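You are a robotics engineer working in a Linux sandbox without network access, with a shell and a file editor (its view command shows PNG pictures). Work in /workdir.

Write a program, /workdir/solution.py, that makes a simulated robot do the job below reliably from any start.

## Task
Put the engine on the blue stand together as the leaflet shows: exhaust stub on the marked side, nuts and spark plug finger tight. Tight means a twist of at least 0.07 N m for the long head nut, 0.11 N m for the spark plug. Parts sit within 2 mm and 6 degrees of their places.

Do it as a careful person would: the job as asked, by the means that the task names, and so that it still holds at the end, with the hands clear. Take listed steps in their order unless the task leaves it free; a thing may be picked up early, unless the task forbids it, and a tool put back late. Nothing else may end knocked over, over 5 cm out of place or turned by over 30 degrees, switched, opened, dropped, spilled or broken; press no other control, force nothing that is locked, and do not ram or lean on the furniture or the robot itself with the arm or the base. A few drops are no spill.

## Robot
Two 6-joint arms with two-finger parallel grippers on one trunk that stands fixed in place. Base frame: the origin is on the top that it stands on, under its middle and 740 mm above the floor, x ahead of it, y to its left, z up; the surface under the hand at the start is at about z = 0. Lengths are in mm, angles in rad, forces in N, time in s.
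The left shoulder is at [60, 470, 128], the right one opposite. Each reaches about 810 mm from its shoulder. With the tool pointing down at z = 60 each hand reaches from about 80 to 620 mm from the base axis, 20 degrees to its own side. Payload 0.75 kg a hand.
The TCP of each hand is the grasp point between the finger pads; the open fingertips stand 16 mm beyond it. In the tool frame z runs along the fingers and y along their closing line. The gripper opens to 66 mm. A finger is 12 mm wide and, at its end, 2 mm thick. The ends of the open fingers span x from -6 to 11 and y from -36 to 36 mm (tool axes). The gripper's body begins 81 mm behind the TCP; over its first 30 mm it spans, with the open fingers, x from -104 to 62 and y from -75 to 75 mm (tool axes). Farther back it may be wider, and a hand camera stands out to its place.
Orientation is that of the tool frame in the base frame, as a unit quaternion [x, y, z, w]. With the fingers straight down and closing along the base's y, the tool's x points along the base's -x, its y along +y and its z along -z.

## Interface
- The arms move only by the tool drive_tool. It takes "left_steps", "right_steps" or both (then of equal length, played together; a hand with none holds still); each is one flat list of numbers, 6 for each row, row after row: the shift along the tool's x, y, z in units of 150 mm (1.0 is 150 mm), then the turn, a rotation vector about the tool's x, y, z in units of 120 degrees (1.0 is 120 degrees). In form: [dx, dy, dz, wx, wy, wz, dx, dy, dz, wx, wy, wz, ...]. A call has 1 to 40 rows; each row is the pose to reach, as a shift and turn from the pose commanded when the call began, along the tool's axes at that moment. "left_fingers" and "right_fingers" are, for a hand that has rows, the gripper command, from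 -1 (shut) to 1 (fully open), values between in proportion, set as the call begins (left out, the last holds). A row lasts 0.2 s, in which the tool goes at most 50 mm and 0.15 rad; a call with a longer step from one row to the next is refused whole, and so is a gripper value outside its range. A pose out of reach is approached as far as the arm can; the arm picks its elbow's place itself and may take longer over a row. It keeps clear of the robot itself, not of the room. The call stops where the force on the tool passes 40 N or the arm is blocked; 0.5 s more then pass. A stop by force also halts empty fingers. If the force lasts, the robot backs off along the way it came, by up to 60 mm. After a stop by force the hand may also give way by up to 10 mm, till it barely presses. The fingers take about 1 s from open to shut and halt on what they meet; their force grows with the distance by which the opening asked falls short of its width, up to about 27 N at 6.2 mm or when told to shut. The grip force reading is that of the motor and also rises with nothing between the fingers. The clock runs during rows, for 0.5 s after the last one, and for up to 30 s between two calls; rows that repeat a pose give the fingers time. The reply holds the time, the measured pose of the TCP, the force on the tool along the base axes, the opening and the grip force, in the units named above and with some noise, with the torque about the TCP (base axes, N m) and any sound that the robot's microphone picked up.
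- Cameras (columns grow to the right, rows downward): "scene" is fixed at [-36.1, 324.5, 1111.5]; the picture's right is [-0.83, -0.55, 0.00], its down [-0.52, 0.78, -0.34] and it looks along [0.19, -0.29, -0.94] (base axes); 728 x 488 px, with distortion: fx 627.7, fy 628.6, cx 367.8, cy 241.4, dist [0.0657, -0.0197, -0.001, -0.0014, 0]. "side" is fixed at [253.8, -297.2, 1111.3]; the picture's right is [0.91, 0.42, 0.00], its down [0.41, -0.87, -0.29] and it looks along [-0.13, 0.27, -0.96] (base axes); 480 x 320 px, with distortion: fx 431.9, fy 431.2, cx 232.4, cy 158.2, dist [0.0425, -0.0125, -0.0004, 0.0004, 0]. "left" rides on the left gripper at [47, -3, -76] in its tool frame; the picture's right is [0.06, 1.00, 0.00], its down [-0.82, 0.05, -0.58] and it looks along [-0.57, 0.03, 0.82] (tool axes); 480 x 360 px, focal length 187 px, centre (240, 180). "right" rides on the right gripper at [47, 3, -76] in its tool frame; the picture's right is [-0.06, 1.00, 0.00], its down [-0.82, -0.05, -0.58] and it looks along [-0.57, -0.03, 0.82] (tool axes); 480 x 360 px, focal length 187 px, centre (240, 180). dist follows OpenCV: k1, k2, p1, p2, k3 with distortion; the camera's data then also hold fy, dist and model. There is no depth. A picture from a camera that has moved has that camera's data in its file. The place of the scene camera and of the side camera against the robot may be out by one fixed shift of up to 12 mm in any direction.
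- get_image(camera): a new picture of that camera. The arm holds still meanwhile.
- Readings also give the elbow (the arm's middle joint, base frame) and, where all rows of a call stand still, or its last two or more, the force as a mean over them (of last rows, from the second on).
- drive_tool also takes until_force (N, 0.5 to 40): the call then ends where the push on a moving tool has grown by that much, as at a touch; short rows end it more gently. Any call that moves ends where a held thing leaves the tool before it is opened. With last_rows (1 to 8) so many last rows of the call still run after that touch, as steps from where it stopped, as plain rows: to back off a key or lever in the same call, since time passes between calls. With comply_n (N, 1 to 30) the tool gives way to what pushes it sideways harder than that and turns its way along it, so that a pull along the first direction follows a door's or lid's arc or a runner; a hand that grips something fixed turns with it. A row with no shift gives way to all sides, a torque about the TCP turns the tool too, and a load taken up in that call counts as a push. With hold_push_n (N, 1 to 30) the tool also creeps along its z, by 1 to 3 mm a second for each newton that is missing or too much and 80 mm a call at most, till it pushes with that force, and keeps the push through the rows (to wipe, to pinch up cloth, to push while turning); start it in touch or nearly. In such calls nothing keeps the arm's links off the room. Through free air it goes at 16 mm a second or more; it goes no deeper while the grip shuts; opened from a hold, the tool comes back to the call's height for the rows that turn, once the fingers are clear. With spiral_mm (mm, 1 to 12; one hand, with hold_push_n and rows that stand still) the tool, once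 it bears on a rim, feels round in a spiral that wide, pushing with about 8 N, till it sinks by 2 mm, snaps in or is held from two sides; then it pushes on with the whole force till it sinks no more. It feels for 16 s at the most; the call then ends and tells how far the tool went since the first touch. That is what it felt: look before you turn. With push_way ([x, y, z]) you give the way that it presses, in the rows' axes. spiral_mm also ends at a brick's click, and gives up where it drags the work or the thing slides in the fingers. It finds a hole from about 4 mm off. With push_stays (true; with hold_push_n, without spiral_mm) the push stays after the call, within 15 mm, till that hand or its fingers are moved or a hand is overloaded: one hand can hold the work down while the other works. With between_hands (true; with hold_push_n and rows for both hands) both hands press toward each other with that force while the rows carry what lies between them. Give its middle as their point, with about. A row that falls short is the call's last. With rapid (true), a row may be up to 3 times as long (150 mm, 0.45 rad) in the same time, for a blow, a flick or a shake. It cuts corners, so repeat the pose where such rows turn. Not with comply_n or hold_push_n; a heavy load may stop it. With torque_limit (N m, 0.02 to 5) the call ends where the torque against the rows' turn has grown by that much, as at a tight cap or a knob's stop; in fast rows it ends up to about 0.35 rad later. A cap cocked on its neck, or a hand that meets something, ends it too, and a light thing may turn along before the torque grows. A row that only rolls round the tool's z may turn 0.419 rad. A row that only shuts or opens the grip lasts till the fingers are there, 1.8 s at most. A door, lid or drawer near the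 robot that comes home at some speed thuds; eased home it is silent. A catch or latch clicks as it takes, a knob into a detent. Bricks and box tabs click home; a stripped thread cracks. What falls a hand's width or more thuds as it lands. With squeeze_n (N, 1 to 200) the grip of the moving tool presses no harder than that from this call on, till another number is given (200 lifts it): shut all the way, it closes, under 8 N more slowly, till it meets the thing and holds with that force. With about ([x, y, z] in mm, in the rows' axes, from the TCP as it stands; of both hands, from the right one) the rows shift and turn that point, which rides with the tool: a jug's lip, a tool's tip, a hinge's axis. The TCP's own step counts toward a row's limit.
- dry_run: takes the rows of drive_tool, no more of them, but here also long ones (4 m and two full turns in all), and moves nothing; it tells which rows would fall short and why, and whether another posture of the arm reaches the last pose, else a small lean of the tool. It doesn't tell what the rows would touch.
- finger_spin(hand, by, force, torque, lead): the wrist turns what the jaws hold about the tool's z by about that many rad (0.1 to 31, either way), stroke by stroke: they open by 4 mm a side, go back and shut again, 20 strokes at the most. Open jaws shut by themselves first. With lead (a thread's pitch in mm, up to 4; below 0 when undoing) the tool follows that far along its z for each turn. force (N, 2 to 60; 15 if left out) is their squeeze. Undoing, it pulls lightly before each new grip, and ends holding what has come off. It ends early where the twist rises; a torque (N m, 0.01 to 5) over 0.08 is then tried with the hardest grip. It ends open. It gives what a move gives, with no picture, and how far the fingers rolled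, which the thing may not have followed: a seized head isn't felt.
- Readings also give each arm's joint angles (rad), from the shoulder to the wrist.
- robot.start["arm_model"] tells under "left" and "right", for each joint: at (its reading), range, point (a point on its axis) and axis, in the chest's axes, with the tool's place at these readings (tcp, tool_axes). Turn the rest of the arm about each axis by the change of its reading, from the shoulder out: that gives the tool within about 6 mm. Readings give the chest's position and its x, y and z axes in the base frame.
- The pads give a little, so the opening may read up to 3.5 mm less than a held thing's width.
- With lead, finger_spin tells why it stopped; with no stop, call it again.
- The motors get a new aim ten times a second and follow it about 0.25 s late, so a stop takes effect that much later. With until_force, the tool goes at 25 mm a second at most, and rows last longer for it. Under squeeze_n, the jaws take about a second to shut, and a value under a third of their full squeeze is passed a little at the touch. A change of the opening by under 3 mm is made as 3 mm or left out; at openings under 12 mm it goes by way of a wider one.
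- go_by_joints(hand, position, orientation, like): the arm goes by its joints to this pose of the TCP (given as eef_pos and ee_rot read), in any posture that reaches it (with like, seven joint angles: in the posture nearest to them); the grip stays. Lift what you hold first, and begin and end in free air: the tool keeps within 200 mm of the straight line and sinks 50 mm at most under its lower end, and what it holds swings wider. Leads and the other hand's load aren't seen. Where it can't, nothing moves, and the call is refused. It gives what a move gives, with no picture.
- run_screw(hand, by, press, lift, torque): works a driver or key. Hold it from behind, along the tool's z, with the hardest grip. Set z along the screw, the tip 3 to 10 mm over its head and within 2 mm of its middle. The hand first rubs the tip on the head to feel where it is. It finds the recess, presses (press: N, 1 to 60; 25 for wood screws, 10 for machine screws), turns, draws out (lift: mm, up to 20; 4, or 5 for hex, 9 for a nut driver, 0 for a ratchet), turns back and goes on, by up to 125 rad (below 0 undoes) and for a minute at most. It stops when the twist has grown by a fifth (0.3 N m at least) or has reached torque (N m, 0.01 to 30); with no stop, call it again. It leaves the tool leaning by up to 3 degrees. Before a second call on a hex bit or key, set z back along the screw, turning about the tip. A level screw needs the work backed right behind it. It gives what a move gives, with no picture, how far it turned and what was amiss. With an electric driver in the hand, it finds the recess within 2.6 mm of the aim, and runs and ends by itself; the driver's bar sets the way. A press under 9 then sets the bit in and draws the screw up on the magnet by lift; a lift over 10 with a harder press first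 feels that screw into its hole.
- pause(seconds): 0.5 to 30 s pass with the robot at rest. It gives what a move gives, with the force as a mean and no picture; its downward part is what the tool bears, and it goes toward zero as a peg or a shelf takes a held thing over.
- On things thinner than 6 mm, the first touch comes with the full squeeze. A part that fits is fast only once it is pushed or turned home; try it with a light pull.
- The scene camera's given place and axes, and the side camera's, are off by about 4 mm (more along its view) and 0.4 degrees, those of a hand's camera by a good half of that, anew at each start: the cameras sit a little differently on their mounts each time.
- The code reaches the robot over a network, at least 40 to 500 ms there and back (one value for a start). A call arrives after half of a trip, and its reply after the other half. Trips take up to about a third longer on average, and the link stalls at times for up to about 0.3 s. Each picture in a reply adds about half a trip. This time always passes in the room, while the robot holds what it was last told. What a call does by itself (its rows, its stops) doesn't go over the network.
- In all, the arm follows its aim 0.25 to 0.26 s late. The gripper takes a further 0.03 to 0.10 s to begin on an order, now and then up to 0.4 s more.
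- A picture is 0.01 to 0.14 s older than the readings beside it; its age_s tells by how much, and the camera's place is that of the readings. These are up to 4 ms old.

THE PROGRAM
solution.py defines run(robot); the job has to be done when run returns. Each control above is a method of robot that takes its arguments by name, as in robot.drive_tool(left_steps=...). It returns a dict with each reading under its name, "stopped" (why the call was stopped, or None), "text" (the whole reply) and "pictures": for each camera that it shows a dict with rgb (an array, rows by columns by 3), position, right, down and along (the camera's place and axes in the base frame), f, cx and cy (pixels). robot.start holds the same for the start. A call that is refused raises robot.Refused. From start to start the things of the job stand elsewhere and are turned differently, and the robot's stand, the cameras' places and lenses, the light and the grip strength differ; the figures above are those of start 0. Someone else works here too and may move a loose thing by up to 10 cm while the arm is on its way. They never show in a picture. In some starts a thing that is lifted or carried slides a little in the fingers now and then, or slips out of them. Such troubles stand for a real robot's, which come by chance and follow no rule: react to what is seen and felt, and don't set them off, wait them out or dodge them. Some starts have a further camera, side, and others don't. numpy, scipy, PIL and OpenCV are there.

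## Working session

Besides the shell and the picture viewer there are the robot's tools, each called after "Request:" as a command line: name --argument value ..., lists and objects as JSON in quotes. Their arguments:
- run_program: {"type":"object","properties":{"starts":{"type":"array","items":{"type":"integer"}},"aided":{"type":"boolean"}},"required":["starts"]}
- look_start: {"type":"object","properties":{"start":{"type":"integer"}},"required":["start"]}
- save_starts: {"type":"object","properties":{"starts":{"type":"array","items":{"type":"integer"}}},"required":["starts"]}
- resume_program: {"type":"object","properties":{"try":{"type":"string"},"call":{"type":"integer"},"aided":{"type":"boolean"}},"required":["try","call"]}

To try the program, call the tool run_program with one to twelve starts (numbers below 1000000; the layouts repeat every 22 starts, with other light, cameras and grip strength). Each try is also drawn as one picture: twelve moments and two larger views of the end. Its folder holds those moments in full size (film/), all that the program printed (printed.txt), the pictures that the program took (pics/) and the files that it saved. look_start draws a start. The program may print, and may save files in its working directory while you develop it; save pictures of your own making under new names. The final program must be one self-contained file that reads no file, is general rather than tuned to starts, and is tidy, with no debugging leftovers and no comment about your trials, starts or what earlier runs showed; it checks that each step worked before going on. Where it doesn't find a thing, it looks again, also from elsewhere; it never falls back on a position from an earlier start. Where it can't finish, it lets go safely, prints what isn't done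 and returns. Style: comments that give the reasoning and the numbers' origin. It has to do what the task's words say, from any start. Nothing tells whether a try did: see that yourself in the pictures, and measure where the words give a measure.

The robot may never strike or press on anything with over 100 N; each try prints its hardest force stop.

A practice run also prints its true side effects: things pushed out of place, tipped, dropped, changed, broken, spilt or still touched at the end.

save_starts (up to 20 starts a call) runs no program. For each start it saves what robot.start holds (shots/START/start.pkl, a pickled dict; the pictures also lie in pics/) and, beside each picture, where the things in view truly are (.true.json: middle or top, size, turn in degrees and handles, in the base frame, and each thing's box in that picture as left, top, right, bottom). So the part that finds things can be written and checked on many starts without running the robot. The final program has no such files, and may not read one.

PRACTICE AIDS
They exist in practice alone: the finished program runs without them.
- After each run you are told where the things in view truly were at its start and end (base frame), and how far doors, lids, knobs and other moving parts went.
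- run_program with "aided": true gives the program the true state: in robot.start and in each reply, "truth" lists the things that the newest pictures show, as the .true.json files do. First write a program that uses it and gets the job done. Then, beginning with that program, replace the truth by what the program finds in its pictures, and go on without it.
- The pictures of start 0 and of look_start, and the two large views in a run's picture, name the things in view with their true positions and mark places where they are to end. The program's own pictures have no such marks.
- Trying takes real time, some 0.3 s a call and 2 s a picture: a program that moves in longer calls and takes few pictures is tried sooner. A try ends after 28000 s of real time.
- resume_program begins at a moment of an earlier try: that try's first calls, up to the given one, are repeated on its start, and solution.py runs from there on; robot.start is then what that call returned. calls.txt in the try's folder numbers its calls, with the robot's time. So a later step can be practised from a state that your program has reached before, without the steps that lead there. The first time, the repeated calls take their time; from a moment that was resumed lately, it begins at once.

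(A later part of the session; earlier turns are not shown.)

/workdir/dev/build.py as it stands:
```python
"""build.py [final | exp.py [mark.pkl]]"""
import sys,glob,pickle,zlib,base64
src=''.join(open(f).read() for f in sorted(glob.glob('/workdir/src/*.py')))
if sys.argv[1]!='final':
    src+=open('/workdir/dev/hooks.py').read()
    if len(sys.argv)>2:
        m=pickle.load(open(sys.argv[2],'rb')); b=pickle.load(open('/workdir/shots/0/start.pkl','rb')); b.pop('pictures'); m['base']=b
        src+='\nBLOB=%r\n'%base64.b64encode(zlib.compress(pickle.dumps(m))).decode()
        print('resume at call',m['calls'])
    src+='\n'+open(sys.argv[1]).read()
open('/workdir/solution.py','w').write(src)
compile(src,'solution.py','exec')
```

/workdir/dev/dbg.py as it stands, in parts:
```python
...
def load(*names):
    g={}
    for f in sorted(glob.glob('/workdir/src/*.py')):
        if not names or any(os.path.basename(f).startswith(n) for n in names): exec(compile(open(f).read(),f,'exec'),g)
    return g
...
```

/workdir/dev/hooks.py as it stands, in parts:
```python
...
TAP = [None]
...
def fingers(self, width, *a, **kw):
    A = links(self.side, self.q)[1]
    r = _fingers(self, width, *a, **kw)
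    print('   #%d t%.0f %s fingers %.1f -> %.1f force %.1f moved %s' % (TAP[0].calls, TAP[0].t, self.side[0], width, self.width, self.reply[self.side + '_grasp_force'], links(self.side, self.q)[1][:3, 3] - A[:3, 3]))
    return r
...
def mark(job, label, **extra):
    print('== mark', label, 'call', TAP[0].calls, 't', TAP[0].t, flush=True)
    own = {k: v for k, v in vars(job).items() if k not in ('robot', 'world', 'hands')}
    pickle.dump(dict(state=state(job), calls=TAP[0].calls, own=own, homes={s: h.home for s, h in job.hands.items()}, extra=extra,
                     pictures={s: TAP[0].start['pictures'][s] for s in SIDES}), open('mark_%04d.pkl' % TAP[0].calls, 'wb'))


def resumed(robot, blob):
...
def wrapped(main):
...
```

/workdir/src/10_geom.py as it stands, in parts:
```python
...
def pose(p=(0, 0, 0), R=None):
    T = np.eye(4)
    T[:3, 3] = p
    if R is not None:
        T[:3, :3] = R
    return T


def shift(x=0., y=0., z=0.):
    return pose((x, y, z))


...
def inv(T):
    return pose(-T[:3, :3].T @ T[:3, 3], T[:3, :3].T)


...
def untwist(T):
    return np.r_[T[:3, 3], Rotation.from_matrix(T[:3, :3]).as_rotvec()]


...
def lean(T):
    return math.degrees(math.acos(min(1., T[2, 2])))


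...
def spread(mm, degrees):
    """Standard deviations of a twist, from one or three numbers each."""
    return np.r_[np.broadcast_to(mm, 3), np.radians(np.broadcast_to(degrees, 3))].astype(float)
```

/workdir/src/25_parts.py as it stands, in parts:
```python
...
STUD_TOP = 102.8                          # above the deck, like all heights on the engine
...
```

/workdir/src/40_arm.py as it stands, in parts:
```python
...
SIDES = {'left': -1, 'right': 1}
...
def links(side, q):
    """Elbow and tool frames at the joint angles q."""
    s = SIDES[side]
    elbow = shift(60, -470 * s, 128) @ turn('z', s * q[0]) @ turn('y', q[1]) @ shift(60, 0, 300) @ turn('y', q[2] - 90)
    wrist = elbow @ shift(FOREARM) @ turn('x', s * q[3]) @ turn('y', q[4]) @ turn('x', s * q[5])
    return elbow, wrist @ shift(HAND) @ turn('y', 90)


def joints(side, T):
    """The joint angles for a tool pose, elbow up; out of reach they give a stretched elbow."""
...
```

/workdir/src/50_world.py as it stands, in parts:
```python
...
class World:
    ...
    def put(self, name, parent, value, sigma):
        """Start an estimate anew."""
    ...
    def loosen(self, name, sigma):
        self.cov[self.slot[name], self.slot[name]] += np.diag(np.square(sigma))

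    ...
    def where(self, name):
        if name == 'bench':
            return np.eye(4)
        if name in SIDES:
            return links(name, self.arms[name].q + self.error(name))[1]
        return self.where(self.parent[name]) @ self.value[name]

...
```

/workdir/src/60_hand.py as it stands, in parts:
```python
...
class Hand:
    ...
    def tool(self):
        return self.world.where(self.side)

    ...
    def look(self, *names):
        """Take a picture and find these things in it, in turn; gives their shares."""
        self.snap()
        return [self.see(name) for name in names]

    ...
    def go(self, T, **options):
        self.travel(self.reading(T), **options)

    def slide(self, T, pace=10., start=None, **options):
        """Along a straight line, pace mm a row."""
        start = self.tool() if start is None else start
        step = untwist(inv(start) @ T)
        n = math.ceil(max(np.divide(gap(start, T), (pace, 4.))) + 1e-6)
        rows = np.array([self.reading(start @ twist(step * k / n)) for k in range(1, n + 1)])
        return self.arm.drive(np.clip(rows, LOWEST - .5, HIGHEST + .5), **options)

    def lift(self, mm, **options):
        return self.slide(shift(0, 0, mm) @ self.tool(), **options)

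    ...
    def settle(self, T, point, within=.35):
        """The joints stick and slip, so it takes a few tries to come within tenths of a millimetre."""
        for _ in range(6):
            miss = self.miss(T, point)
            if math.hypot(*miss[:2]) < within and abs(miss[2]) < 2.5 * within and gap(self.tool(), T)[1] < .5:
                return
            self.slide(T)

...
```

Request:
resume_program --try "010_start22" --call 16

```text
start 22: the program ran to its end; ended at 278 s after 71 calls; force stops 0; side effects: none; picture: runs/011_start22/film.png
truly, at the start (base frame, mm): dowel sleeve middle [44.0, -169.0, 20.0], turned -70.0 degrees; dowel sleeve middle [61.0, -216.0, 20.0], turned -70.0 degrees; base gasket middle [99.0, 252.0, 22.0], turned -100.0 degrees; cylinder middle [280.0, 133.0, 39.0], turned -79.0 degrees; head gasket middle [80.0, 149.0, 22.0], turned -100.0 degrees; cylinder head middle [206.0, 376.0, 11.0], turned -98.0 degrees; head washer middle [91.0, -152.0, 22.0], turned -70.0 degrees; head washer middle [108.0, -199.0, 22.0], turned -70.0 degrees; head washer middle [125.0, -246.0, 22.0], turned -70.0 degrees; head washer middle [141.0, -293.0, 22.0], turned -70.0 degrees; long head nut middle [138.0, -135.0, 22.0], turned -70.0 degrees; long head nut middle [155.0, -182.0, 22.0], turned -70.0 degrees; long head nut middle [172.0, -229.0, 22.0], turned -70.0 degrees; long head nut middle [188.0, -277.0, 22.0], turned -70.0 degrees; spark plug middle [89.0, -296.0, 52.0], turned -70.0 degrees; engine parts board middle [121.0, -221.0, 14.0], turned -70.0 degrees
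truly, at the end (base frame, mm): dowel sleeve middle [44.0, -169.0, 20.0], turned -70.0 degrees; dowel sleeve middle [61.0, -216.0, 20.0], turned -70.0 degrees; base gasket middle [99.0, 252.0, 22.0], turned -100.0 degrees; cylinder middle [280.0, 133.0, 39.0], turned -79.0 degrees; head gasket middle [80.0, 149.0, 22.0], turned -100.0 degrees; cylinder head middle [206.0, 376.0, 11.0], turned -98.0 degrees; head washer middle [91.0, -152.0, 22.0], turned -70.0 degrees; head washer middle [108.0, -199.0, 22.0], turned -70.0 degrees; head washer middle [125.0, -246.0, 22.0], turned -70.0 degrees; head washer middle [141.0, -293.0, 22.0], turned -70.0 degrees; long head nut middle [138.0, -135.0, 22.0], turned -70.0 degrees; long head nut middle [155.0, -182.0, 22.0], turned -70.0 degrees; long head nut middle [172.0, -229.0, 22.0], turned -70.0 degrees; long head nut middle [188.0, -277.0, 22.0], turned -70.0 degrees; spark plug middle [89.0, -296.0, 52.0], turned -70.0 degrees; gasket rest middle [89.0, 201.0, 11.0], turned -100.0 degrees
3.304090546616635 [ 72.2   12.19  71.93   5.21  73.9  169.7 ]
   #17 t77 r n11 by [-33.84  12.83   2.96] miss [0.54 1.47 1.54] dq [-0.08  0.21 -0.53  0.18  0.1  -0.02] F [1.5 1.4 1. ]
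   #30 pause: {'seconds': 0.5} None | time_s: 108.7
after pause [ 0.1 -0.4 -0.1]
   #31 pause: {'seconds': 0.5} None | time_s: 110.0
after pause [ 0.1 -0.4  0. ]
d8 mean [ 0.08 -0.07  0.02  0.15 -0.14  0.11 -1.05  0.54  0.72] sd [0.04 0.19 0.12 0.14 0.09 0.08 0.57 0.61 1.31]
   #44 pause: {'seconds': 0.5} None | time_s: 161.2
after pause [-0.5 -0.3 -0.2]
   #45 pause: {'seconds': 0.5} None | time_s: 162.4
after pause [-0.4 -0.4 -0.2]
d16 mean [ 0.01 -0.29  0.02  0.14 -0.03  0.12 -0.7  -0.4   2.45] sd [0.08 0.17 0.13 0.14 0.12 0.12 0.5  0.63 1.5 ]
   #58 pause: {'seconds': 0.5} None | time_s: 213.5
after pause [0.1 0.2 0.1]
   #59 pause: {'seconds': 0.5} None | time_s: 214.7
after pause [0.1 0.2 0.1]
d8x2 mean [-0.03 -0.29  0.08  0.09 -0.05  0.1  -0.21 -0.66  2.06] sd [0.09 0.04 0.17 0.07 0.08 0.12 0.72 0.44 1.04]
   #72 pause: {'seconds': 0.5} None | time_s: 246.6
after pause [ 0.  -0.1  0.2]
   #73 pause: {'seconds': 0.5} None | time_s: 247.8
after pause [-0.1 -0.1  0.3]
d8big mean [-0.02 -0.22  0.06  0.13 -0.02  0.11 -0.45 -0.5   1.61] sd [0.08 0.12 0.14 0.11 0.19 0.12 0.66 0.52 1.33]
   #86 pause: {'seconds': 0.5} None | time_s: 277.1
after pause [-0.  -0.   0.2]
   #87 pause: {'seconds': 0.5} None | time_s: 278.3
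after pause [-0.   0.1  0.4]
uni mean [ 0.1  -0.49  0.15  0.19  0.2   0.26 -2.09 -1.64  3.06] sd [0.05 0.09 0.14 0.09 0.16 0.13 0.36 0.56 0.56]
calls 87 robot s 278.3 real s 156 cpu 1
```

```bash
cd /workdir; cat > dev/x3.py <<'E'
def main(robot):
    job, extra = resumed(robot, BLOB)
    hand = job.hands['right']; arm = hand.arm; world = job.world; name = 'dowel 0'
    def goal(z, dx=0, dy=0):
        return world.where('crankcase') @ shift(dx, dy, z + 7) @ extra['seat'] @ inv(world.value[name])
    def rel():
        T = inv(world.where('crankcase') @ extra['seat']) @ world.where(name)
        return '%s lean %.1f' % (T[:3, 3] - (0, 0, 7), lean(T))
    hand.go(goal(STUD_TOP + 18))
    hand.look('crankcase', name)
    point = world.value[name][:3, 3]
    for dx, dy in ((0, 0), (1.2, 0), (0, 1.2), (-2, 0), (0, -2), (2.8, 0), (0, 2.8), (0, 0)):
        hand.slide(goal(STUD_TOP + 3, dx, dy))
        world.loosen(name, spread(.3, 2))
        hand.look('crankcase', name)
        hand.settle(goal(STUD_TOP + 2, dx, dy), point, .5)
        print('before', dx, dy, rel())
        hand.slide(goal(STUD_TOP - 6, dx, dy), pace=2, free=False)
        world.loosen(name, spread(.5, 4))
        hand.look('crankcase', name)
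        print('after', rel(), arm.force)
        if (dx, dy) == (0, 0) and TAP[0].calls > 80: break
        hand.lift(10, pace=4, free=False)
    mark(job, 'on', **extra)
    for z in (80, 50, 20, extra['drop'] - 7):
        hand.slide(goal(z), free=False)
        world.loosen(name, spread(.3, 2))
        hand.look('crankcase', name)
        print('down', z, rel(), arm.force)
    arm.fingers(19)
    world.put(name, 'crankcase', extra['seat'], spread((.5, .5, 2), 1))
    hand.look('crankcase', name)
    print(rel())
    hand.slide(hand.tool() @ shift(0, 0, -30))
    hand.look('crankcase', name)
    print(rel())
    mark(job, 'dowel done')
run = wrapped(main)
E
python3 dev/build.py dev/x3.py runs/010_start22/mark_0040.pkl
```

```text
resume at call 40
```

Request:
resume_program --try "010_start22" --call 40

```text
start 22: the program ran to its end; ended at 224 s after 86 calls; force stops 0; side effects: none; picture: runs/012_start22/film.png
truly, at the start (base frame, mm): dowel sleeve middle [44.0, -169.0, 20.0], turned -70.0 degrees; dowel sleeve middle [61.0, -216.0, 20.0], turned -70.0 degrees; base gasket middle [99.0, 252.0, 22.0], turned -100.0 degrees; cylinder middle [280.0, 133.0, 39.0], turned -79.0 degrees; head gasket middle [80.0, 149.0, 22.0], turned -100.0 degrees; cylinder head middle [206.0, 376.0, 11.0], turned -98.0 degrees; head washer middle [91.0, -152.0, 22.0], turned -70.0 degrees; head washer middle [108.0, -199.0, 22.0], turned -70.0 degrees; head washer middle [125.0, -246.0, 22.0], turned -70.0 degrees; head washer middle [141.0, -293.0, 22.0], turned -70.0 degrees; long head nut middle [138.0, -135.0, 22.0], turned -70.0 degrees; long head nut middle [155.0, -182.0, 22.0], turned -70.0 degrees; long head nut middle [172.0,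 -229.0, 22.0], turned -70.0 degrees; long head nut middle [188.0, -277.0, 22.0], turned -70.0 degrees; spark plug middle [89.0, -296.0, 52.0], turned -70.0 degrees; engine parts board middle [121.0, -221.0, 14.0], turned -70.0 degrees
truly, at the end (base frame, mm): dowel sleeve middle [224.0, -4.0, 120.0], turned -67.0 degrees; dowel sleeve middle [61.0, -216.0, 20.0], turned -70.0 degrees; base gasket middle [99.0, 252.0, 22.0], turned -100.0 degrees; cylinder middle [280.0, 133.0, 39.0], turned -79.0 degrees; head gasket middle [80.0, 149.0, 22.0], turned -100.0 degrees; cylinder head middle [206.0, 376.0, 11.0], turned -98.0 degrees; head washer middle [91.0, -152.0, 22.0], turned -70.0 degrees; head washer middle [108.0, -199.0, 22.0], turned -70.0 degrees; head washer middle [125.0, -246.0, 22.0], turned -70.0 degrees; head washer middle [141.0, -293.0, 22.0], turned -70.0 degrees; long head nut middle [138.0, -135.0, 22.0], turned -70.0 degrees; long head nut middle [155.0, -182.0, 22.0], turned -70.0 degrees; long head nut middle [172.0, -229.0, 22.0], turned -70.0 degrees; long head nut middle [189.0, -277.0, 22.0], turned -70.0 degrees; spark plug middle [89.0, -296.0, 52.0], turned -70.0 degrees; engine parts board middle [121.0, -221.0, 14.0], turned -70.0 degrees
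  0.07 -0.11 -0.11 -0.27  0.21] F [1.6 3.4 1.2]
   #112 t207 r n1 by [-0.44 -1.15  0.03] miss [ 0.04  0.15 -2.23] dq [ 0.04  0.1   0.23 -0.08 -0.17  0.02] F [ 1.4  1.2 -0.7]
before 0 0 [ -0.04   0.01 102.59] lean 0.2
   #113 t209 r n3 by [ 0.17 -0.07 -5.84] miss [-0.57  0.87 -0.46] dq [ 0.06  0.06  0.08  0.2  -0.18 -0.32] F [2.3 1.2 1.3]
   #114 see r crankcase 0.78 moved [ 0.51  0.69  0.07  0.1  -0.06 -0.08]
   #114 see r dowel 0 0.90 moved [ 0.02  0.04 -0.05  0.11 -0.29 -0.  ]
after [-0.69 -0.82 96.24] lean 0.1 [2.3 1.2 1.3]
== mark on call 114 t 209.2
   #115 t212 r n2 by [  1.46  -0.41 -16.4 ] miss [-0.26  0.31 -0.7 ] dq [ 0.08  0.05  0.03 -0.08 -0.08 -0.29] F [0.7 0.9 0.3]
   #116 see r crankcase 0.83 moved [ 0.05 -0.63 -0.29 -0.1  -0.    0.03]
   #116 see r dowel 0 0.89 moved [-0.01 -0.03  0.03  0.01  0.16 -0.  ]
down 80 [-0.9  -0.   79.59] lean 0.4 [0.7 0.9 0.3]
   #117 t214 r n3 by [  1.    -0.55 -29.91] miss [-0.6   0.35  1.71] dq [ 0.1  -0.03 -0.31 -0.1   0.24 -0.  ] F [-1.2  0.3 -0.5]
   #118 see r crankcase 0.83 moved [-0.23 -0.08 -0.11 -0.03  0.02  0.04]
   #118 see r dowel 0 0.77 moved [ 0.02 -0.04 -0.01 -0.1  -0.22  0.  ]
down 50 [-0.39 -0.16 51.73] lean 0.2 [-1.2  0.3 -0.5]
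   #119 t217 r n4 by [  1.16  -0.3  -32.11] miss [-0.36  0.2   2.01] dq [ 0.04 -0.16 -0.13 -0.01  0.1  -0.11] F [-0.4 -0.4 -0.8]
   #120 see r crankcase 0.75 moved [-0.07 -0.04 -0.01 -0.   -0.    0.02]
   #120 see r dowel 0 0.82 moved [ 0.    0.02 -0.01  0.01 -0.02 -0.  ]
down 20 [-0.32 -0.1  21.91] lean 0.3 [-0.4 -0.4 -0.8]
   #121 t219 r n3 by [  0.87  -0.16 -25.44] miss [-0.47  0.26  0.04] dq [ 0.02 -0.05  0.14  0.22 -0.14 -0.33] F [-0.7  1.9  0.6]
   #122 see r crankcase 0.75 moved [ 0.09  0.02 -0.08 -0.   -0.01 -0.02]
   #122 see r dowel 0 0.70 moved [ 0.06  0.04 -0.11 -0.89  1.29  0.  ]
down -3.200000000000003 [-0.4  -0.47 -3.22] lean 1.7 [-0.7  1.9  0.6]
   #123 t221 r fingers 19.0 -> 19.1 force 0.1 moved [-0.4 -0.3 -0. ]
   #124 see r crankcase 0.74 moved [-0.02 -0.   -0.11 -0.02 -0.   -0.  ]
   #124 see r dowel 0 0.74 moved [ 0.16 -0.34  0.58  0.27  0.13 -0.  ]
[ 0.15 -0.31 -6.42] lean 0.3
   #125 t223 r n4 by [ 12.81 -13.06  23.72] miss [-0.21 -1.04  0.28] dq [-0.03 -0.21  0.23 -0.09 -0.03  0.17] F [ 0.3  0.7 -0.2]
   #126 see r crankcase 0.72 moved [ 0.09 -0.03  0.02  0.01 -0.02  0.  ]
   #126 see r dowel 0 0.87 moved [ 0.    0.03 -0.01 -0.02  0.01  0.  ]
[ 0.16 -0.29 -6.43] lean 0.3
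== mark dowel done call 126 t 223.3
calls 126 robot s 223.3 real s 139 cpu 8
```

```bash
cd /workdir; cut -c1-170 runs/012_start22/printed.txt | head -150
```

```text
   #41 t114 r n13 by [177.93 159.45 189.66] miss [ 0.07 -1.05 -4.16] dq [-0.02  0.11  0.49 -0.18  0.02  0.02] F [-1.6 -4.3 -1.7]
   #42 see r crankcase 0.81 moved [-0.11 -0.15 -0.12 -0.    0.07 -0.01]
   #42 see r dowel 0 0.78 moved [-0.08  0.02 -0.02  0.18 -0.03 -0.  ]
   #43 t117 r n2 by [  0.31   0.9  -10.97] miss [ 0.39  1.8  -1.73] dq [ 0.08  0.25 -0.02  0.05 -0.38  0.11] F [-0.3  0.7  0.2]
   #44 see r crankcase 0.80 moved [ 0.39  0.15  0.01  0.03 -0.03 -0.07]
   #44 see r dowel 0 0.82 moved [-0.06  0.1  -0.02  0.21 -0.2  -0.  ]
   #45 t119 r n1 by [ 0.02 -1.88  0.77] miss [-0.32  1.48 -1.77] dq [ 0.23  0.25 -0.14 -0.28 -0.19  0.29] F [1.5 1.2 0.4]
   #46 t120 r n1 by [ 0.32 -1.48  1.77] miss [-0.32 -0.32 -3.37] dq [-0.05  0.26  0.26  0.16  0.12 -0.16] F [ 0.4 -0.3  0. ]
   #47 t121 r n1 by [0.32 0.32 3.37] miss [ 0.18 -0.42 -2.67] dq [ 0.02  0.15  0.15 -0.21  0.05  0.05] F [-0.2 -0.2 -1.1]
   #48 t123 r n1 by [-0.18  0.42  2.67] miss [ 0.18  0.38 -0.27] dq [ 0.01  0.15 -0.18 -0.01  0.1  -0.07] F [1.1 2.9 1.5]
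before 0 0 [ -0.3    0.27 104.53] lean 0.0
   #49 t125 r n4 by [ 0.02 -0.31 -7.81] miss [-0.42  0.31  0.31] dq [ 0.04  0.19 -0.35  0.01  0.35 -0.07] F [-0.1 -0.3  0. ]
   #50 see r crankcase 0.83 moved [ 0.03 -0.03 -0.   -0.    0.02 -0.02]
   #50 see r dowel 0 0.89 moved [-0.03  0.13  0.02  0.35  0.1   0.  ]
after [-0.42 -0.25 97.13] lean 0.3 [-0.1 -0.3  0. ]
   #51 t127 r n3 by [-0.24 -0.08 10.09] miss [ 0.44 -1.92  0.71] dq [-0.06 -0.07 -0.22 -0.4   0.55  0.14] F [-2.3 -2.8 -2.2]
   #52 t128 r n1 by [ 1.25  1.58 -2.05] miss [-0.05 -0.98  0.95] dq [-0.1  -0.06 -0.07  0.09  0.32 -0.02] F [-0.5 -2.3 -1.8]
   #53 see r crankcase 0.80 moved [ 0.04 -0.17 -0.13 -0.02  0.02 -0.01]
   #53 see r dowel 0 0.86 moved [-0.07  0.01  0.02  0.12  0.17  0.  ]
   #54 t130 r n1 by [ 0.11  0.89 -2.1 ] miss [ 1.29 -1.29  0.5 ] dq [-0.04 -0.01 -0.32 -0.58  0.36  0.38] F [-2.1 -3.3 -1.4]
   #55 t132 r n1 by [-1.29  1.29 -0.5 ] miss [ 0.39 -0.19  0.  ] dq [-0.06 -0.01  0.03  0.02 -0.01  0.05] F [-1.1 -1.2 -0.7]
before 1.2 0 [  0.59   1.47 104.8 ] lean 0.0
   #56 t134 r n5 by [-0.18  0.26 -8.07] miss [0.38 1.64 5.87] dq [-0.08 -0.18 -0.55  0.51 -0.11 -0.04] F [0.5 2.7 2.2]
   #57 see r crankcase 0.79 moved [-0.3   0.03  0.1   0.01  0.05  0.  ]
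   #57 see r dowel 0 0.86 moved [ 0.01  0.04 -0.04  0.43  0.15  0.  ]
after [ -1.58   2.34 102.46] lean 1.3 [0.5 2.7 2.2]
   #58 t136 r n3 by [-0.24 -0.08 10.09] miss [ 0.34 -0.12  0.61] dq [-0.03 -0.01 -0.11 -0.06  0.06  0.14] F [0.6 0.9 0.5]
   #59 t138 r n1 by [-2.04 -0.18 -7.36] miss [-0.26 -0.82  0.76] dq [ 0.05 -0.12 -0.07 -0.26  0.19  0.14] F [-0.5  0.4 -0.2]
   #60 see r crankcase 0.79 moved [ 0.12 -0.03 -0.03  0.   -0.   -0.02]
   #60 see r dowel 0 0.84 moved [ 0.01 -0.01 -0.    0.07  0.04 -0.  ]
   #61 t139 r n1 by [ 0.41  0.82 -1.78] miss [-0.61  0.18  0.18] dq [ 0.07 -0.07  0.09  0.02 -0.1  -0.03] F [-0.6 -1.1 -1. ]
   #62 t141 r n1 by [ 0.61 -0.18 -0.18] miss [-0.71 -0.02  0.28] dq [ 0.07 -0.04  0.01 -0.01  0.04  0.04] F [-1.1 -1.3 -1.9]
   #63 t142 r n1 by [ 0.71  0.02 -0.28] miss [-0.41  0.18  0.98] dq [ 0.04 -0.02 -0.14  0.03  0.08 -0.05] F [-0.8 -1.2 -0.7]
before 0 1.2 [ -1.48  -0.   105.77] lean 0.1
   #64 t144 r n5 by [ 0.61 -0.11 -9.05] miss [0.09 2.01 5.75] dq [-0.07 -0.08 -0.64  0.63 -0.03 -0.14] F [1.3 0.8 3.1]
   #65 see r crankcase 0.81 moved [-0.08 -0.08 -0.06 -0.01  0.03  0.01]
   #65 see r dowel 0 0.85 moved [-0.07  0.02  0.07 -0.14  0.32  0.  ]
after [ -3.7    1.04 102.59] lean 1.3 [1.3 0.8 3.1]
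   #66 t147 r n3 by [-0.24 -0.08 10.09] miss [ 0.44  0.38 -0.39] dq [ 0.05  0.11 -0.18 -0.22  0.01  0.29] F [ 0.3  0.4 -0.3]
   #67 t148 r n1 by [-2.7  -3.55 -6.51] miss [ 1.    1.35 -1.99] dq [-0.03  0.46 -0.3   0.06  0.04 -0.29] F [ 0.8  1.  -1.5]
   #68 see r crankcase 0.81 moved [-0.16  0.05  0.05  0.01  0.03  0.01]
   #68 see r dowel 0 0.87 moved [-0.03 -0.04  0.05 -0.17  0.25 -0.  ]
   #69 t150 r n1 by [-1.17 -1.24  0.98] miss [ 0.67 -0.66 -1.38] dq [-0.07  0.17 -0.08 -0.15  0.27 -0.02] F [-1.3 -1.7 -1.4]
   #70 t151 r n1 by [-0.67  0.66  1.38] miss [ 0.77  1.04 -0.58] dq [ 0.02  0.14 -0.1  -0.05 -0.22  0.07] F [1.8 1.7 0.3]
   #71 t153 r n1 by [-0.77 -1.04  0.58] miss [-0.43 -0.56 -0.58] dq [ 0.03 -0.07  0.17 -0.08  0.01 -0.12] F [ 0.4  0.  -0.6]
   #72 t154 r n1 by [0.43 0.56 0.58] miss [-0.93  0.34  1.32] dq [-0.02 -0.02 -0.06  0.4   0.1   0.1 ] F [-0.6 -1.9 -1.6]
   #73 t155 r n1 by [ 0.93 -0.34 -1.32] miss [0.57 1.14 1.12] dq [ 0.01 -0.12  0.06  0.09 -0.49 -0.24] F [ 0.5  0.8 -0.3]
   #74 t157 r n1 by [-0.57 -1.14 -1.12] miss [-0.33 -0.56  0.42] dq [-0.    0.02 -0.14 -0.04  0.3   0.14] F [-0.8 -1.7 -0.1]
before -2 0 [  0.03  -2.41 105.23] lean 0.2
   #75 t159 r n5 by [ 0.52  0.64 -8.49] miss [-0.22  1.96  5.89] dq [-0.01 -0.11 -0.67  0.5  -0.    0.01] F [3.2 3.6 5.4]
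   #76 see r crankcase 0.82 moved [ 0.53  0.23  0.04  0.04 -0.06 -0.06]
   #76 see r dowel 0 0.85 moved [ 0.04 -0.   -0.09  0.19 -0.2   0.  ]
after [ -2.86  -1.95 102.45] lean 0.8 [3.2 3.6 5.4]
   #77 t161 r n3 by [-0.24 -0.08 10.09] miss [ 0.74 -0.32  0.51] dq [-0.03 -0.   -0.17 -0.2   0.1   0.12] F [ 1.5  0.2 -0.4]
   #78 t163 r n1 by [ 2.   -3.57 -7.28] miss [0.4  0.97 1.38] dq [ 0.01  0.06 -0.29  0.07 -0.06 -0.18] F [0.7 0.7 0.4]
   #79 see r crankcase 0.81 moved [-0.17 -0.24 -0.09 -0.03  0.02  0.03]
   #79 see r dowel 0 0.87 moved [ 0.03  0.01 -0.   -0.02 -0.2   0.  ]
   #80 t165 r n1 by [-0.48 -1.17 -2.47] miss [-0.52  0.17 -0.13] dq [ 0.06  0.13 -0.18 -0.02  0.22 -0.15] F [-1.  -1.  -1.3]
   #81 t166 r n1 by [ 0.52 -0.17  0.13] miss [-0.62 -0.13 -0.03] dq [ 0.07 -0.03  0.03 -0.05  0.05  0.16] F [ 0.3 -0.2 -0.6]
   #82 t167 r n1 by [0.62 0.13 0.03] miss [-0.52  0.17  0.27] dq [ 0.03  0.01 -0.01  0.11  0.04 -0.  ] F [0.6 1.2 0.8]
   #83 t169 r n1 by [ 0.52 -0.17 -0.27] miss [-0.52  0.17  0.37] dq [ 0.02 -0.03  0.03  0.13 -0.02 -0.19] F [-0.3 -0.2  0.4]
   #84 t170 r n1 by [ 0.52 -0.17 -0.37] miss [-0.82 -0.43  0.57] dq [ 0.03 -0.04 -0.04  0.05  0.21  0.05] F [-2.4 -2.3 -2.3]
   #85 t171 r n1 by [ 0.82  0.43 -0.57] miss [-0.72 -0.33  0.67] dq [ 0.05 -0.01 -0.14 -0.05  0.26  0.01] F [-1.8 -2.5 -1.9]
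before 0 -2 [  2.13  -1.28 105.47] lean 0.1
   #86 t174 r n5 by [ 0.92  0.4  -8.74] miss [0.08 1.7  1.74] dq [ 0.02 -0.12  0.04  0.33 -0.54 -0.12] F [ 0.4  4.7 -0.6]
   #87 see r crankcase 0.80 moved [ 0.26  0.01 -0.04  0.01 -0.03 -0.03]
   #87 see r dowel 0 0.88 moved [-0.03  0.   -0.01  0.04  0.01 -0.  ]
after [-0.11 -0.13 98.48] lean 0.7 [ 0.4  4.7 -0.6]
   #88 t176 r n3 by [-0.24 -0.08 10.09] miss [ 0.64  0.48 -0.19] dq [-0.02  0.    0.05 -0.01 -0.24  0.12] F [2.1 3.1 1.5]
   #89 t177 r n1 by [ 2.29 -0.26 -2.52] miss [-0.39 -1.34  1.52] dq [-0.01 -0.31  0.12 -0.14  0.11  0.17] F [-1.9 -2.9 -1.8]
   #90 see r crankcase 0.79 moved [-0.19 -0.19 -0.28 -0.04  0.04  0.02]
   #90 see r dowel 0 0.86 moved [-0.06 -0.03 -0.01 -0.05 -0.03  0.  ]
   #91 t179 r n1 by [ 0.3   1.22 -2.77] miss [-1.   -0.32  0.67] dq [ 0.05 -0.17  0.16  0.08 -0.02  0.14] F [-2.  -2.4 -1.4]
   #92 t181 r n1 by [ 1.    0.32 -0.67] miss [ 0.2  -0.02  0.17] dq [ 0.03  0.01 -0.1  -0.17  0.03  0.13] F [-1.5 -1.7 -1.2]
before 2.8 0 [  0.84   2.96 104.96] lean 0.2
   #93 t183 r n5 by [-0.    0.09 -8.24] miss [0.3  1.51 6.04] dq [-0.08 -0.18 -0.6   0.5  -0.02 -0.12] F [0.8 1.3 3.9]
   #94 see r crankcase 0.81 moved [ 0.04  0.13  0.13  0.02  0.01 -0.02]
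   #94 see r dowel 0 0.88 moved [-0.02 -0.   -0.03  0.12  0.09  0.  ]
after [ -1.09   3.45 102.57] lean 1.1 [0.8 1.3 3.9]
   #95 t185 r n3 by [-0.24 -0.08 10.09] miss [0.44 1.18 0.81] dq [ 0.01  0.2  -0.41  0.09  0.05  0.08] F [1.8 2.9 1.5]
   #96 t186 r n1 by [-3.46  0.22 -7.64] miss [0.56 1.38 0.24] dq [-0.02  0.16 -0.19  0.2  -0.17  0.  ] F [-0.4 -0.2  0.3]
   #97 see r crankcase 0.80 moved [-0.03  0.16  0.05  0.03  0.01  0.  ]
   #97 see r dowel 0 0.83 moved [ 0.01 -0.02 -0.03  0.06 -0.12 -0.  ]
   #98 t189 r n1 by [-0.49 -1.29 -1.16] miss [ 0.79  0.89 -0.54] dq [-0.03  0.22 -0.22  0.03 -0.03  0.05] F [-0.2  0.6 -0.6]
   #99 t190 r n1 by [-0.79 -0.89  0.54] miss [-0.21 -0.31 -2.04] dq [ 0.06  0.    0.3  -0.17 -0.14  0.06] F [-1.2  0.3 -1.7]
   #100 t191 r n1 by [0.21 0.31 2.04] miss [-0.61  0.09  0.46] dq [ 0.06 -0.02 -0.05  0.03  0.06 -0.08] F [-0.2  0.4 -0.6]
   #101 t193 r n1 by [ 0.61 -0.09 -0.46] miss [-0.41  0.19  0.26] dq [ 0.05 -0.   -0.04  0.01  0.01 -0.  ] F [-0.7  0.1 -0.6]
before 0 2.8 [ -3.     0.39 105.05] lean 0.0
   #102 t195 r n5 by [ 0.61 -0.12 -8.33] miss [-0.11  1.52  5.73] dq [-0.08 -0.17 -0.51  0.6  -0.03 -0.05] F [1.9 2.1 5.2]
   #103 see r crankcase 0.79 moved [ 0.05 -0.1  -0.06 -0.02  0.01 -0.01]
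   #103 see r dowel 0 0.87 moved [-0.05  0.01  0.02 -0.11  0.08  0.  ]
after [ -4.82   1.04 102.51] lean 1.0 [1.9 2.1 5.2]
   #104 t197 r n3 by [-0.24 -0.08 10.09] miss [ 1.34  0.28 -0.79] dq [-0.02  0.1  -0.11 -0.28 -0.12  0.16] F [2.3 1.9 0.9]
   #105 t198 r n1 by [-1.24 -4.68 -6.04] miss [-0.86  0.28 -1.26] dq [ 0.07  0.12  0.09  0.11  0.04 -0.06] F [-1.1 -0.6 -0.3]
   #106 see r crankcase 0.80 moved [-0.3  -0.02  0.18  0.01  0.04  0.02]
   #106 see r dowel 0 0.86 moved [ 0.06  0.    0.01  0.04  0.   -0.  ]
   #107 t201 r n1 by [ 0.66 -0.25  0.43] miss [ 0.74  1.35 -0.73] dq [ 0.03  0.2  -0.14 -0.   -0.23 -0.03] F [0.6 1.6 1.2]
   #108 t202 r n1 by [-0.74 -1.35  0.73] miss [-0.46 -0.15 -0.73] dq [ 0.07  0.09 -0.07 -0.11  0.18  0.17] F [ 0.3  0.8 -0.4]
   #109 t203 r n1 by [0.46 0.15 0.73] miss [-0.06  1.25 -0.93] dq [ 0.05  0.04  0.19  0.17 -0.44 -0.27] F [2.6 3.  0.8]
   #110 t205 r n1 by [ 0.06 -1.25  0.93] miss [ 0.24 -0.05  0.37] dq [ 0.06  0.11 -0.36 -0.31  0.27  0.65] F [1.5 0.5 0.2]
   #111 t206 r n1 by [-0.24  0.05 -0.37] miss [ 0.44  1.15 -0.03] dq [ 0.08  0.07 -0.11 -0.11 -0.27  0.21] F [1.6 3.4 1.2]
   #112 t207 r n1 by [-0.44 -1.15  0.03] miss [ 0.04  0.15 -2.23] dq [ 0.04  0.1   0.23 -0.08 -0.17  0.02] F [ 1.4  1.2 -0.7]
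before 0 0 [ -0.04   0.01 102.59] lean 0.2
   #113 t209 r n3 by [ 0.17 -0.07 -5.84] miss [-0.57  0.87 -0.46] dq [ 0.06  0.06  0.08  0.2  -0.18 -0.32] F [2.3 1.2 1.3]
   #114 see r crankcase 0.78 moved [ 0.51  0.69  0.07  0.1  -0.06 -0.08]
   #114 see r dowel 0 0.90 moved [ 0.02  0.04 -0.05  0.11 -0.29 -0.  ]
after [-0.69 -0.82 96.24] lean 0.1 [2.3 1.2 1.3]
== mark on call 114 t 209.2
   #115 t212 r n2 by [  1.46  -0.41 -16.4 ] miss [-0.26  0.31 -0.7 ] dq [ 0.08  0.05  0.03 -0.08 -0.08 -0.29] F [0.7 0.9 0.3]
   #116 see r crankcase 0.83 moved [ 0.05 -0.63 -0.29 -0.1  -0.    0.03]
   #116 see r dowel 0 0.89 moved [-0.01 -0.03  0.03  0.01  0.16 -0.  ]
down 80 [-0.9  -0.   79.59] lean 0.4 [0.7 0.9 0.3]
   #117 t214 r n3 by [  1.    -0.55 -29.91] miss [-0.6   0.35  1.71] dq [ 0.1  -0.03 -0.31 -0.1   0.24 -0.  ] F [-1.2  0.3 -0.5]
   #118 see r crankcase 0.83 moved [-0.23 -0.08 -0.11 -0.03  0.02  0.04]
   #118 see r dowel 0 0.77 moved [ 0.02 -0.04 -0.01 -0.1  -0.22  0.  ]
down 50 [-0.39 -0.16 51.73] lean 0.2 [-1.2  0.3 -0.5]
   #119 t217 r n4 by [  1.16  -0.3  -32.11] miss [-0.36  0.2   2.01] dq [ 0.04 -0.16 -0.13 -0.01  0.1  -0.11] F [-0.4 -0.4 -0.8]
   #120 see r crankcase 0.75 moved [-0.07 -0.04 -0.01 -0.   -0.    0.02]
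   #120 see r dowel 0 0.82 moved [ 0.    0.02 -0.01  0.01 -0.02 -0.  ]
down 20 [-0.32 -0.1  21.91] lean 0.3 [-0.4 -0.4 -0.8]
   #121 t219 r n3 by [  0.87  -0.16 -25.44] miss [-0.47  0.26  0.04] dq [ 0.02 -0.05  0.14  0.22 -0.14 -0.33] F [-0.7  1.9  0.6]
   #122 see r crankcase 0.75 moved [ 0.09  0.02 -0.08 -0.   -0.01 -0.02]
   #122 see r dowel 0 0.70 moved [ 0.06  0.04 -0.11 -0.89  1.29  0.  ]
down -3.200000000000003 [-0.4  -0.47 -3.22] lean 1.7 [-0.7  1.9  0.6]
   #123 t221 r fingers 19.0 -> 19.1 force 0.1 moved [-0.4 -0.3 -0. ]
   #124 see r crankcase 0.74 moved [-0.02 -0.   -0.11 -0.02 -0.   -0.  ]
   #124 see r dowel 0 0.74 moved [ 0.16 -0.34  0.58  0.27  0.13 -0.  ]
[ 0.15 -0.31 -6.42] lean 0.3
   #125 t223 r n4 by [ 12.81 -13.06  23.72] miss [-0.21 -1.04  0.28] dq [-0.03 -0.21  0.23 -0.09 -0.03  0.17] F [ 0.3  0.7 -0.2]
   #126 see r crankcase 0.72 moved [ 0.09 -0.03  0.02  0.01 -0.02  0.  ]
   #126 see r dowel 0 0.87 moved [ 0.    0.03 -0.01 -0.02  0.01  0.  ]
[ 0.16 -0.29 -6.43] lean 0.3
== mark dowel done call 126 t 223.3
calls 126 robot s 223.3 real s 139 cpu 8
```

```bash
cd /workdir/dev; cat > a3.py <<'E'
from show import *
np.set_printoptions(suppress=True,linewidth=200,precision=2)
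C=[]
for r in(10,11,12): C+=pickle.load(open(glob.glob('/workdir/runs/%03d*/calls.pkl'%r)[0],'rb'))
C=[c for c in C if c[1]=='drive_tool']
for s in SIDES:
    D=[];E=[]
    for c in C:
        r=c[3]; T=pose(r[s+'_eef_pos'],Rotation.from_quat(r[s+'_ee_rot']).as_matrix()); j=np.degrees(np.delete(r[s+'_joint angles'],2))
        if s=='right': pass
        D.append(joints(s,T)-j); e=untwist(inv(T)@links(s,j)[1]); E.append(np.r_[links(s,j)[1][:3,3]-T[:3,3],np.degrees(e[3:])])
        if s=='right' and c[0]<45 or s=='left' and c[0]<12: print(c[0],j,D[-1],E[-1])
    D=np.array(D);E=np.array(E); print(s,D.mean(0),D.std(0),E.mean(0),E.std(0))
print([ (c[3]['left_eef_pos'],c[3]['left_ee_rot'],c[3]['left_joint angles']) for c in C[-6:]])
E
python3 a3.py
```

```text
1 [ 55.98  16.5   44.18  13.01 111.78 -47.61] [ 0.03 -0.14  0.19 -0.11 -0.09  0.1 ] [ 0.15 -0.39 -0.09  0.09 -0.05  0.12]
2 [ 61.71  19.88  39.88  14.09 111.78 -52.08] [-0.04 -0.05 -0.02  0.    0.03  0.05] [-0.18 -0.39 -0.49  0.04  0.02  0.07]
4 [ 52.02 -11.8  107.03  37.59  58.5  -58.38] [ 0.01 -0.11 -0.   -0.06  0.05  0.06] [ 0.28 -0.36 -0.58  0.03  0.   -0.04]
6 [  66.29   34.21   33.58   14.61  118.09 -104.11] [-0.06  0.03 -0.16  0.08  0.19 -0.  ] [-0.21 -0.43 -0.55 -0.03  0.07 -0.  ]
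8 [ 23.72   1.32  65.6    4.98 115.39 -37.13] [-0.02 -0.06 -0.04  0.04  0.06  0.07] [ 0.35 -0.14 -0.57  0.    0.06  0.06]
9 [  0.57 -17.3   83.42  -0.29 114.31   0.11] [ 0.07 -0.11  0.06 -0.09 -0.03  0.03] [ 0.39  0.   -0.17  0.08  0.08 -0.  ]
10 [  0.57 -17.3   83.48  -0.29 114.42   0.11] [ 0.07 -0.07  0.05 -0.09 -0.    0.03] [ 0.31  0.01 -0.04  0.08  0.02 -0.  ]
left [ 0.02 -0.13  0.07  0.02 -0.05  0.05] [0.05 0.04 0.04 0.05 0.03 0.06] [ 0.42  0.12 -0.24 -0.02  0.12  0.02] [0.19 0.17 0.12 0.04 0.04 0.05]
1 [ 35.52 -13.01  78.32   0.11 115.62  35.41] [-0.01 -0.    0.   -0.01 -0.02  0.04] [-0.1   0.01  0.01  0.    0.02 -0.05]
2 [ 35.52 -13.01  78.32   0.11 115.62  35.41] [-0.02 -0.02  0.04 -0.01 -0.04  0.02] [-0.1   0.11  0.11  0.    0.02 -0.05]
4 [ 35.52 -13.01  78.38   0.11 115.62  35.41] [-0.01 -0.04  0.   -0.01 -0.04  0.03] [-0.06  0.07 -0.16  0.04  0.07 -0.05]
6 [ 35.52 -13.01  78.38   0.11 115.62  35.41] [ 0.   -0.05  0.01 -0.01 -0.04  0.05] [ 0.04  0.07 -0.16  0.04  0.07 -0.05]
8 [ 35.52 -13.01  78.38   0.11 115.62  35.41] [ 0.   -0.05  0.01 -0.01 -0.04  0.05] [ 0.04  0.07 -0.16  0.04  0.07 -0.05]
9 [ 35.52 -13.01  78.38   0.11 115.62  35.41] [-0.06 -0.11  0.07  0.09 -0.11  0.03] [ 0.14  0.07 -0.16  0.15  0.07 -0.05]
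10 [ 68.58  26.41  31.8    8.48 109.49 -27.79] [ 0.01 -0.15  0.15  0.03 -0.03  0.02] [ 0.34  0.45 -0.54  0.01  0.04 -0.01]
12 [ 57.81  24.92  50.02  32.03  97.98 -77.58] [-0.03 -0.06 -0.07 -0.01  0.12 -0.01] [-0.08  0.51 -0.75 -0.01 -0.02  0.04]
14 [61.08 24.69 51.8  22.69 97.   35.29] [-0.04 -0.17  0.11  0.01  0.01  0.06] [ 0.06  0.66 -0.89  0.04  0.05 -0.07]
15 [ 63.31  24.58  52.71  17.07  96.77 103.48] [-0.09 -0.04  0.02  0.06  0.12  0.  ] [-0.28  0.67 -0.24 -0.09 -0.03 -0.07]
17 [ 63.31  24.58  52.6   17.07  96.77 103.48] [-0.07 -0.08  0.09  0.07  0.08  0.03] [-0.07  0.69 -0.21 -0.09 -0.05 -0.09]
18 [ 37.87 -21.03 106.28  50.88  83.59 -25.32] [ 0.03 -0.    0.07  0.06  0.03  0.09] [ 0.42 -0.03  0.23  0.1  -0.06 -0.13]
19 [  72.31  -11.8   139.8    49.68   44.18 -101.53] [-0.1  -0.15  0.11  0.25 -0.01 -0.11] [-0.1   0.1  -0.54 -0.13  0.18 -0.13]
21 [  72.71  -11.29  140.2    49.39   43.6  -101.01] [-0.1  -0.1   0.14  0.16  0.   -0.12] [-0.13  0.46 -0.05 -0.05  0.09 -0.09]
22 [  72.59   -6.82  142.49   54.72   39.82 -108.69] [ 0.02 -0.13  0.03 -0.14  0.11  0.19] [ 0.28  0.47 -0.4   0.06 -0.01 -0.01]
24 [  72.71   -6.82  142.49   54.09   39.3  -107.77] [-0.08 -0.06  0.06  0.03  0.14 -0.07] [ 0.1   0.5  -0.16  0.08  0.06 -0.02]
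25 [  72.82   -6.82  142.49   54.6    39.19 -107.89] [-0.02 -0.1   0.08 -0.05  0.15  0.1 ] [ 0.38  0.72 -0.16  0.12  0.02 -0.07]
26 [  72.82   -6.82  142.49   54.72   39.3  -108.4 ] [-0.01 -0.12  0.08 -0.1   0.09  0.11] [ 0.25  0.69 -0.16  0.07 -0.01 -0.02]
27 [  72.71   -6.82  142.61   54.77   39.19 -108.52] [-0.09 -0.11  0.04  0.05  0.14 -0.03] [ 0.02  0.3  -0.48  0.02  0.1  -0.05]
28 [  72.71   -6.82  142.61   54.77   39.19 -108.52] [-0.06 -0.11  0.05  0.05  0.13 -0.01] [ 0.12  0.3  -0.48  0.02  0.1  -0.05]
29 [  72.71   -6.82  142.61   54.77   39.19 -108.52] [-0.05 -0.13  0.07  0.06  0.12 -0.01] [ 0.22  0.4  -0.48  0.02  0.1  -0.05]
30 [  72.71   -3.5   143.93   58.9    36.78 -113.9 ] [-0.03 -0.17  0.12  0.11  0.09 -0.04] [ 0.31  0.45 -0.54 -0.01  0.12 -0.05]
32 [  72.71   -3.32  143.93   59.42   36.73 -114.42] [ 0.04 -0.09  0.02 -0.08 -0.05  0.16] [-0.01  0.03 -0.26 -0.06 -0.03 -0.04]
33 [  72.71   -3.72  143.93   59.19   36.78 -114.71] [-0.04 -0.07  0.01  0.02  0.07  0.06] [ 0.04  0.07 -0.37 -0.    0.06 -0.07]
34 [  72.71   -3.38  143.93   59.7    36.21 -114.48] [-0.01 -0.12 -0.03 -0.09  0.1   0.13] [ 0.1  -0.1  -0.7  -0.    0.06  0.01]
35 [  72.71   -3.38  143.81   59.07   36.5  -114.19] [-0.07 -0.14  0.21  0.19 -0.02 -0.27] [ 0.05  0.78 -0.03 -0.06  0.07  0.02]
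37 [  72.71   -3.38  143.81   59.42   36.61 -114.59] [-0.13 -0.06  0.09  0.04  0.11 -0.13] [-0.21  0.55 -0.06  0.03  0.05 -0.03]
39 [  72.71  -10.31  140.6    50.48   42.69 -102.9 ] [-0.11 -0.19  0.16  0.21  0.11 -0.13] [ 0.18  0.65 -0.5  -0.02  0.17 -0.09]
17 [ 72.08  12.49  71.39   5.5   73.91 169.48] [ 0.04 -0.09  0.01 -0.11  0.08  0.2 ] [ 0.19  0.49 -0.58  0.08  0.02 -0.12]
18 [ 72.31  12.38  71.68   5.21  73.63 169.82] [ 0.   -0.05  0.15  0.01  0.06  0.02] [ 0.28  0.65  0.63 -0.04  0.15 -0.03]
19 [ 72.08  12.38  71.91   5.39  73.63 169.6 ] [ 0.06 -0.13  0.13 -0.09 -0.06  0.06] [ 0.36  0.4  -0.31  0.07 -0.04  0.02]
20 [ 72.08  12.32  71.79   5.33  73.68 169.48] [-0.02 -0.03 -0.05 -0.01  0.14  0.12] [-0.06  0.44 -0.36 -0.    0.07 -0.13]
21 [ 72.48  12.32  71.79   5.33  73.68 170.  ] [ 0.01 -0.05 -0.08 -0.02  0.19  0.04] [ 0.19  0.48 -0.66 -0.    0.07 -0.01]
22 [ 72.31  12.32  71.91   5.39  73.51 169.71] [-0.01 -0.12  0.03  0.06  0.06  0.03] [ 0.33  0.46 -0.77 -0.06 -0.04 -0.04]
23 [ 72.31  12.2   72.31   5.33  73.51 169.82] [-0.01 -0.01 -0.12 -0.07  0.2  -0.  ] [-0.19  0.44 -0.61  0.06  0.08  0.02]
24 [ 72.42  12.09  72.02   5.33  73.63 169.88] [-0.02 -0.06 -0.05 -0.04  0.15  0.07] [-0.11  0.55 -0.7   0.04  0.04 -0.06]
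25 [ 72.42  11.97  71.91   5.21  73.8  169.88] [-0.04 -0.    0.06 -0.02  0.1   0.07] [-0.21  0.56  0.48  0.01  0.15 -0.1 ]
26 [ 72.19  11.97  71.68   5.5   73.8  169.71] [-0.05 -0.04  0.05  0.11  0.05  0.06] [ 0.07  0.38 -0.03 -0.09  0.04 -0.13]
27 [ 72.31  11.97  72.02   5.33  74.03 169.88] [ 0.05 -0.05  0.07 -0.11  0.05  0.04] [0.24 0.41 0.07 0.07 0.08 0.04]
28 [ 72.19  11.97  72.19   5.61  73.63 169.71] [ 0.01 -0.02 -0.05  0.09  0.13 -0.09] [ 0.47  0.22 -0.34 -0.1   0.05  0.07]
29 [ 72.19  11.97  71.51   5.33  74.03 169.71] [ 0.    0.   -0.    0.09  0.11 -0.02] [ 0.41  0.25  0.13 -0.1   0.1  -0.  ]
32 [ 72.42  11.97  72.08   5.39  73.8  169.88] [-0.05 -0.08  0.12  0.04  0.07  0.02] [-0.1   0.79  0.21 -0.03  0.11 -0.08]
33 [ 72.42  11.97  71.62   5.21  74.03 169.88] [-0.03 -0.08  0.05  0.04  0.09 -0.07] [ 0.07  0.58 -0.25 -0.04  0.05  0.04]
34 [ 72.19  11.97  71.68   5.33  73.91 169.71] [-0.01 -0.09  0.1  -0.02  0.12  0.04] [ 0.09  0.87  0.06  0.    0.13 -0.05]
35 [ 72.19  11.97  71.79   5.21  73.91 169.82] [ 0.   -0.07 -0.05 -0.05  0.2   0.12] [ 0.07  0.66 -0.73  0.03  0.07 -0.09]
36 [ 72.42  12.09  71.51   5.21  74.08 170.  ] [-0.01 -0.11  0.09 -0.13  0.07  0.18] [-0.32  0.84 -0.27  0.12  0.07 -0.15]
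37 [ 72.02  11.97  71.79   5.5   73.91 169.6 ] [-0.01 -0.04  0.03  0.02  0.06  0.04] [ 0.08  0.34 -0.04 -0.03  0.05 -0.06]
38 [ 72.19  11.92  72.02   5.5   73.91 169.71] [-0.06 -0.01 -0.05  0.11  0.14 -0.05] [-0.07  0.35 -0.24 -0.1   0.06 -0.04]
39 [ 72.08  11.97  71.51   5.5   73.8  169.71] [ 0.07 -0.05  0.09 -0.12  0.05  0.09] [0.36 0.44 0.29 0.07 0.11 0.01]
40 [ 72.19  11.8   72.42   5.61  73.8  169.82] [ 0.05 -0.18  0.21 -0.11  0.01  0.1 ] [ 0.38  0.94 -0.08  0.08  0.07 -0.02]
41 [ 72.19  11.97  71.51   5.33  73.63 169.82] [-0.03 -0.17  0.23  0.05 -0.07 -0.1 ] [ 0.14  0.77 -0.03 -0.03 -0.01  0.06]
42 [ 72.31  11.97  71.79   5.21  74.03 170.  ] [-0.05 -0.06  0.06  0.05  0.14  0.  ] [-0.01  0.78  0.02 -0.05  0.13 -0.06]
43 [ 72.08  11.97  72.02   5.39  73.63 169.48] [ 0.13 -0.11 -0.   -0.12  0.07  0.19] [ 0.79  0.26 -0.79  0.07 -0.01 -0.03]
41 [ 56.09  17.48  68.41  38.5   83.88 -80.9 ] [-0.06 -0.06 -0.05  0.14  0.14  0.05] [ 0.15  0.38 -1.04  0.04  0.14 -0.05]
43 [ 56.09  17.48  70.87  39.19  81.42 -82.62] [-0.05 -0.04  0.1   0.05  0.    0.1 ] [-0.14  0.38  0.12  0.02  0.03 -0.19]
right [-0.02 -0.09  0.06  0.01  0.06  0.03] [0.05 0.05 0.08 0.08 0.08 0.08] [ 0.11  0.48 -0.31  0.01  0.05 -0.05] [0.28 0.23 0.34 0.06 0.06 0.06]
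[([298.7, 468.5, 352.8], [0.002, 1.0, 0.002, -0.006], [0.01, -0.305, 0.0, 1.463, -0.005, 1.998, 0.003]), ([298.7, 468.5, 352.9], [0.002, 1.0, 0.002, -0.006], [0.01, -0.305, 0.0, 1.463, -0.005, 1.998, 0.003]), ([298.7, 468.5, 352.9], [0.002, 1.0, 0.002, -0.006], [0.01, -0.305, 0.0, 1.463, -0.005, 1.998, 0.003]), ([298.7, 468.5, 352.9], [0.002, 1.0, 0.002, -0.006], [0.01, -0.305, 0.0, 1.463, -0.005, 1.998, 0.003]), ([298.7, 468.5, 352.9], [0.002, 1.0, 0.002, -0.006], [0.01, -0.305, 0.0, 1.463, -0.005, 1.998, 0.003]), ([298.7, 468.5, 352.9], [0.002, 1.0, 0.002, -0.006], [0.01, -0.305, 0.0, 1.463, -0.005, 1.998, 0.003])]
```

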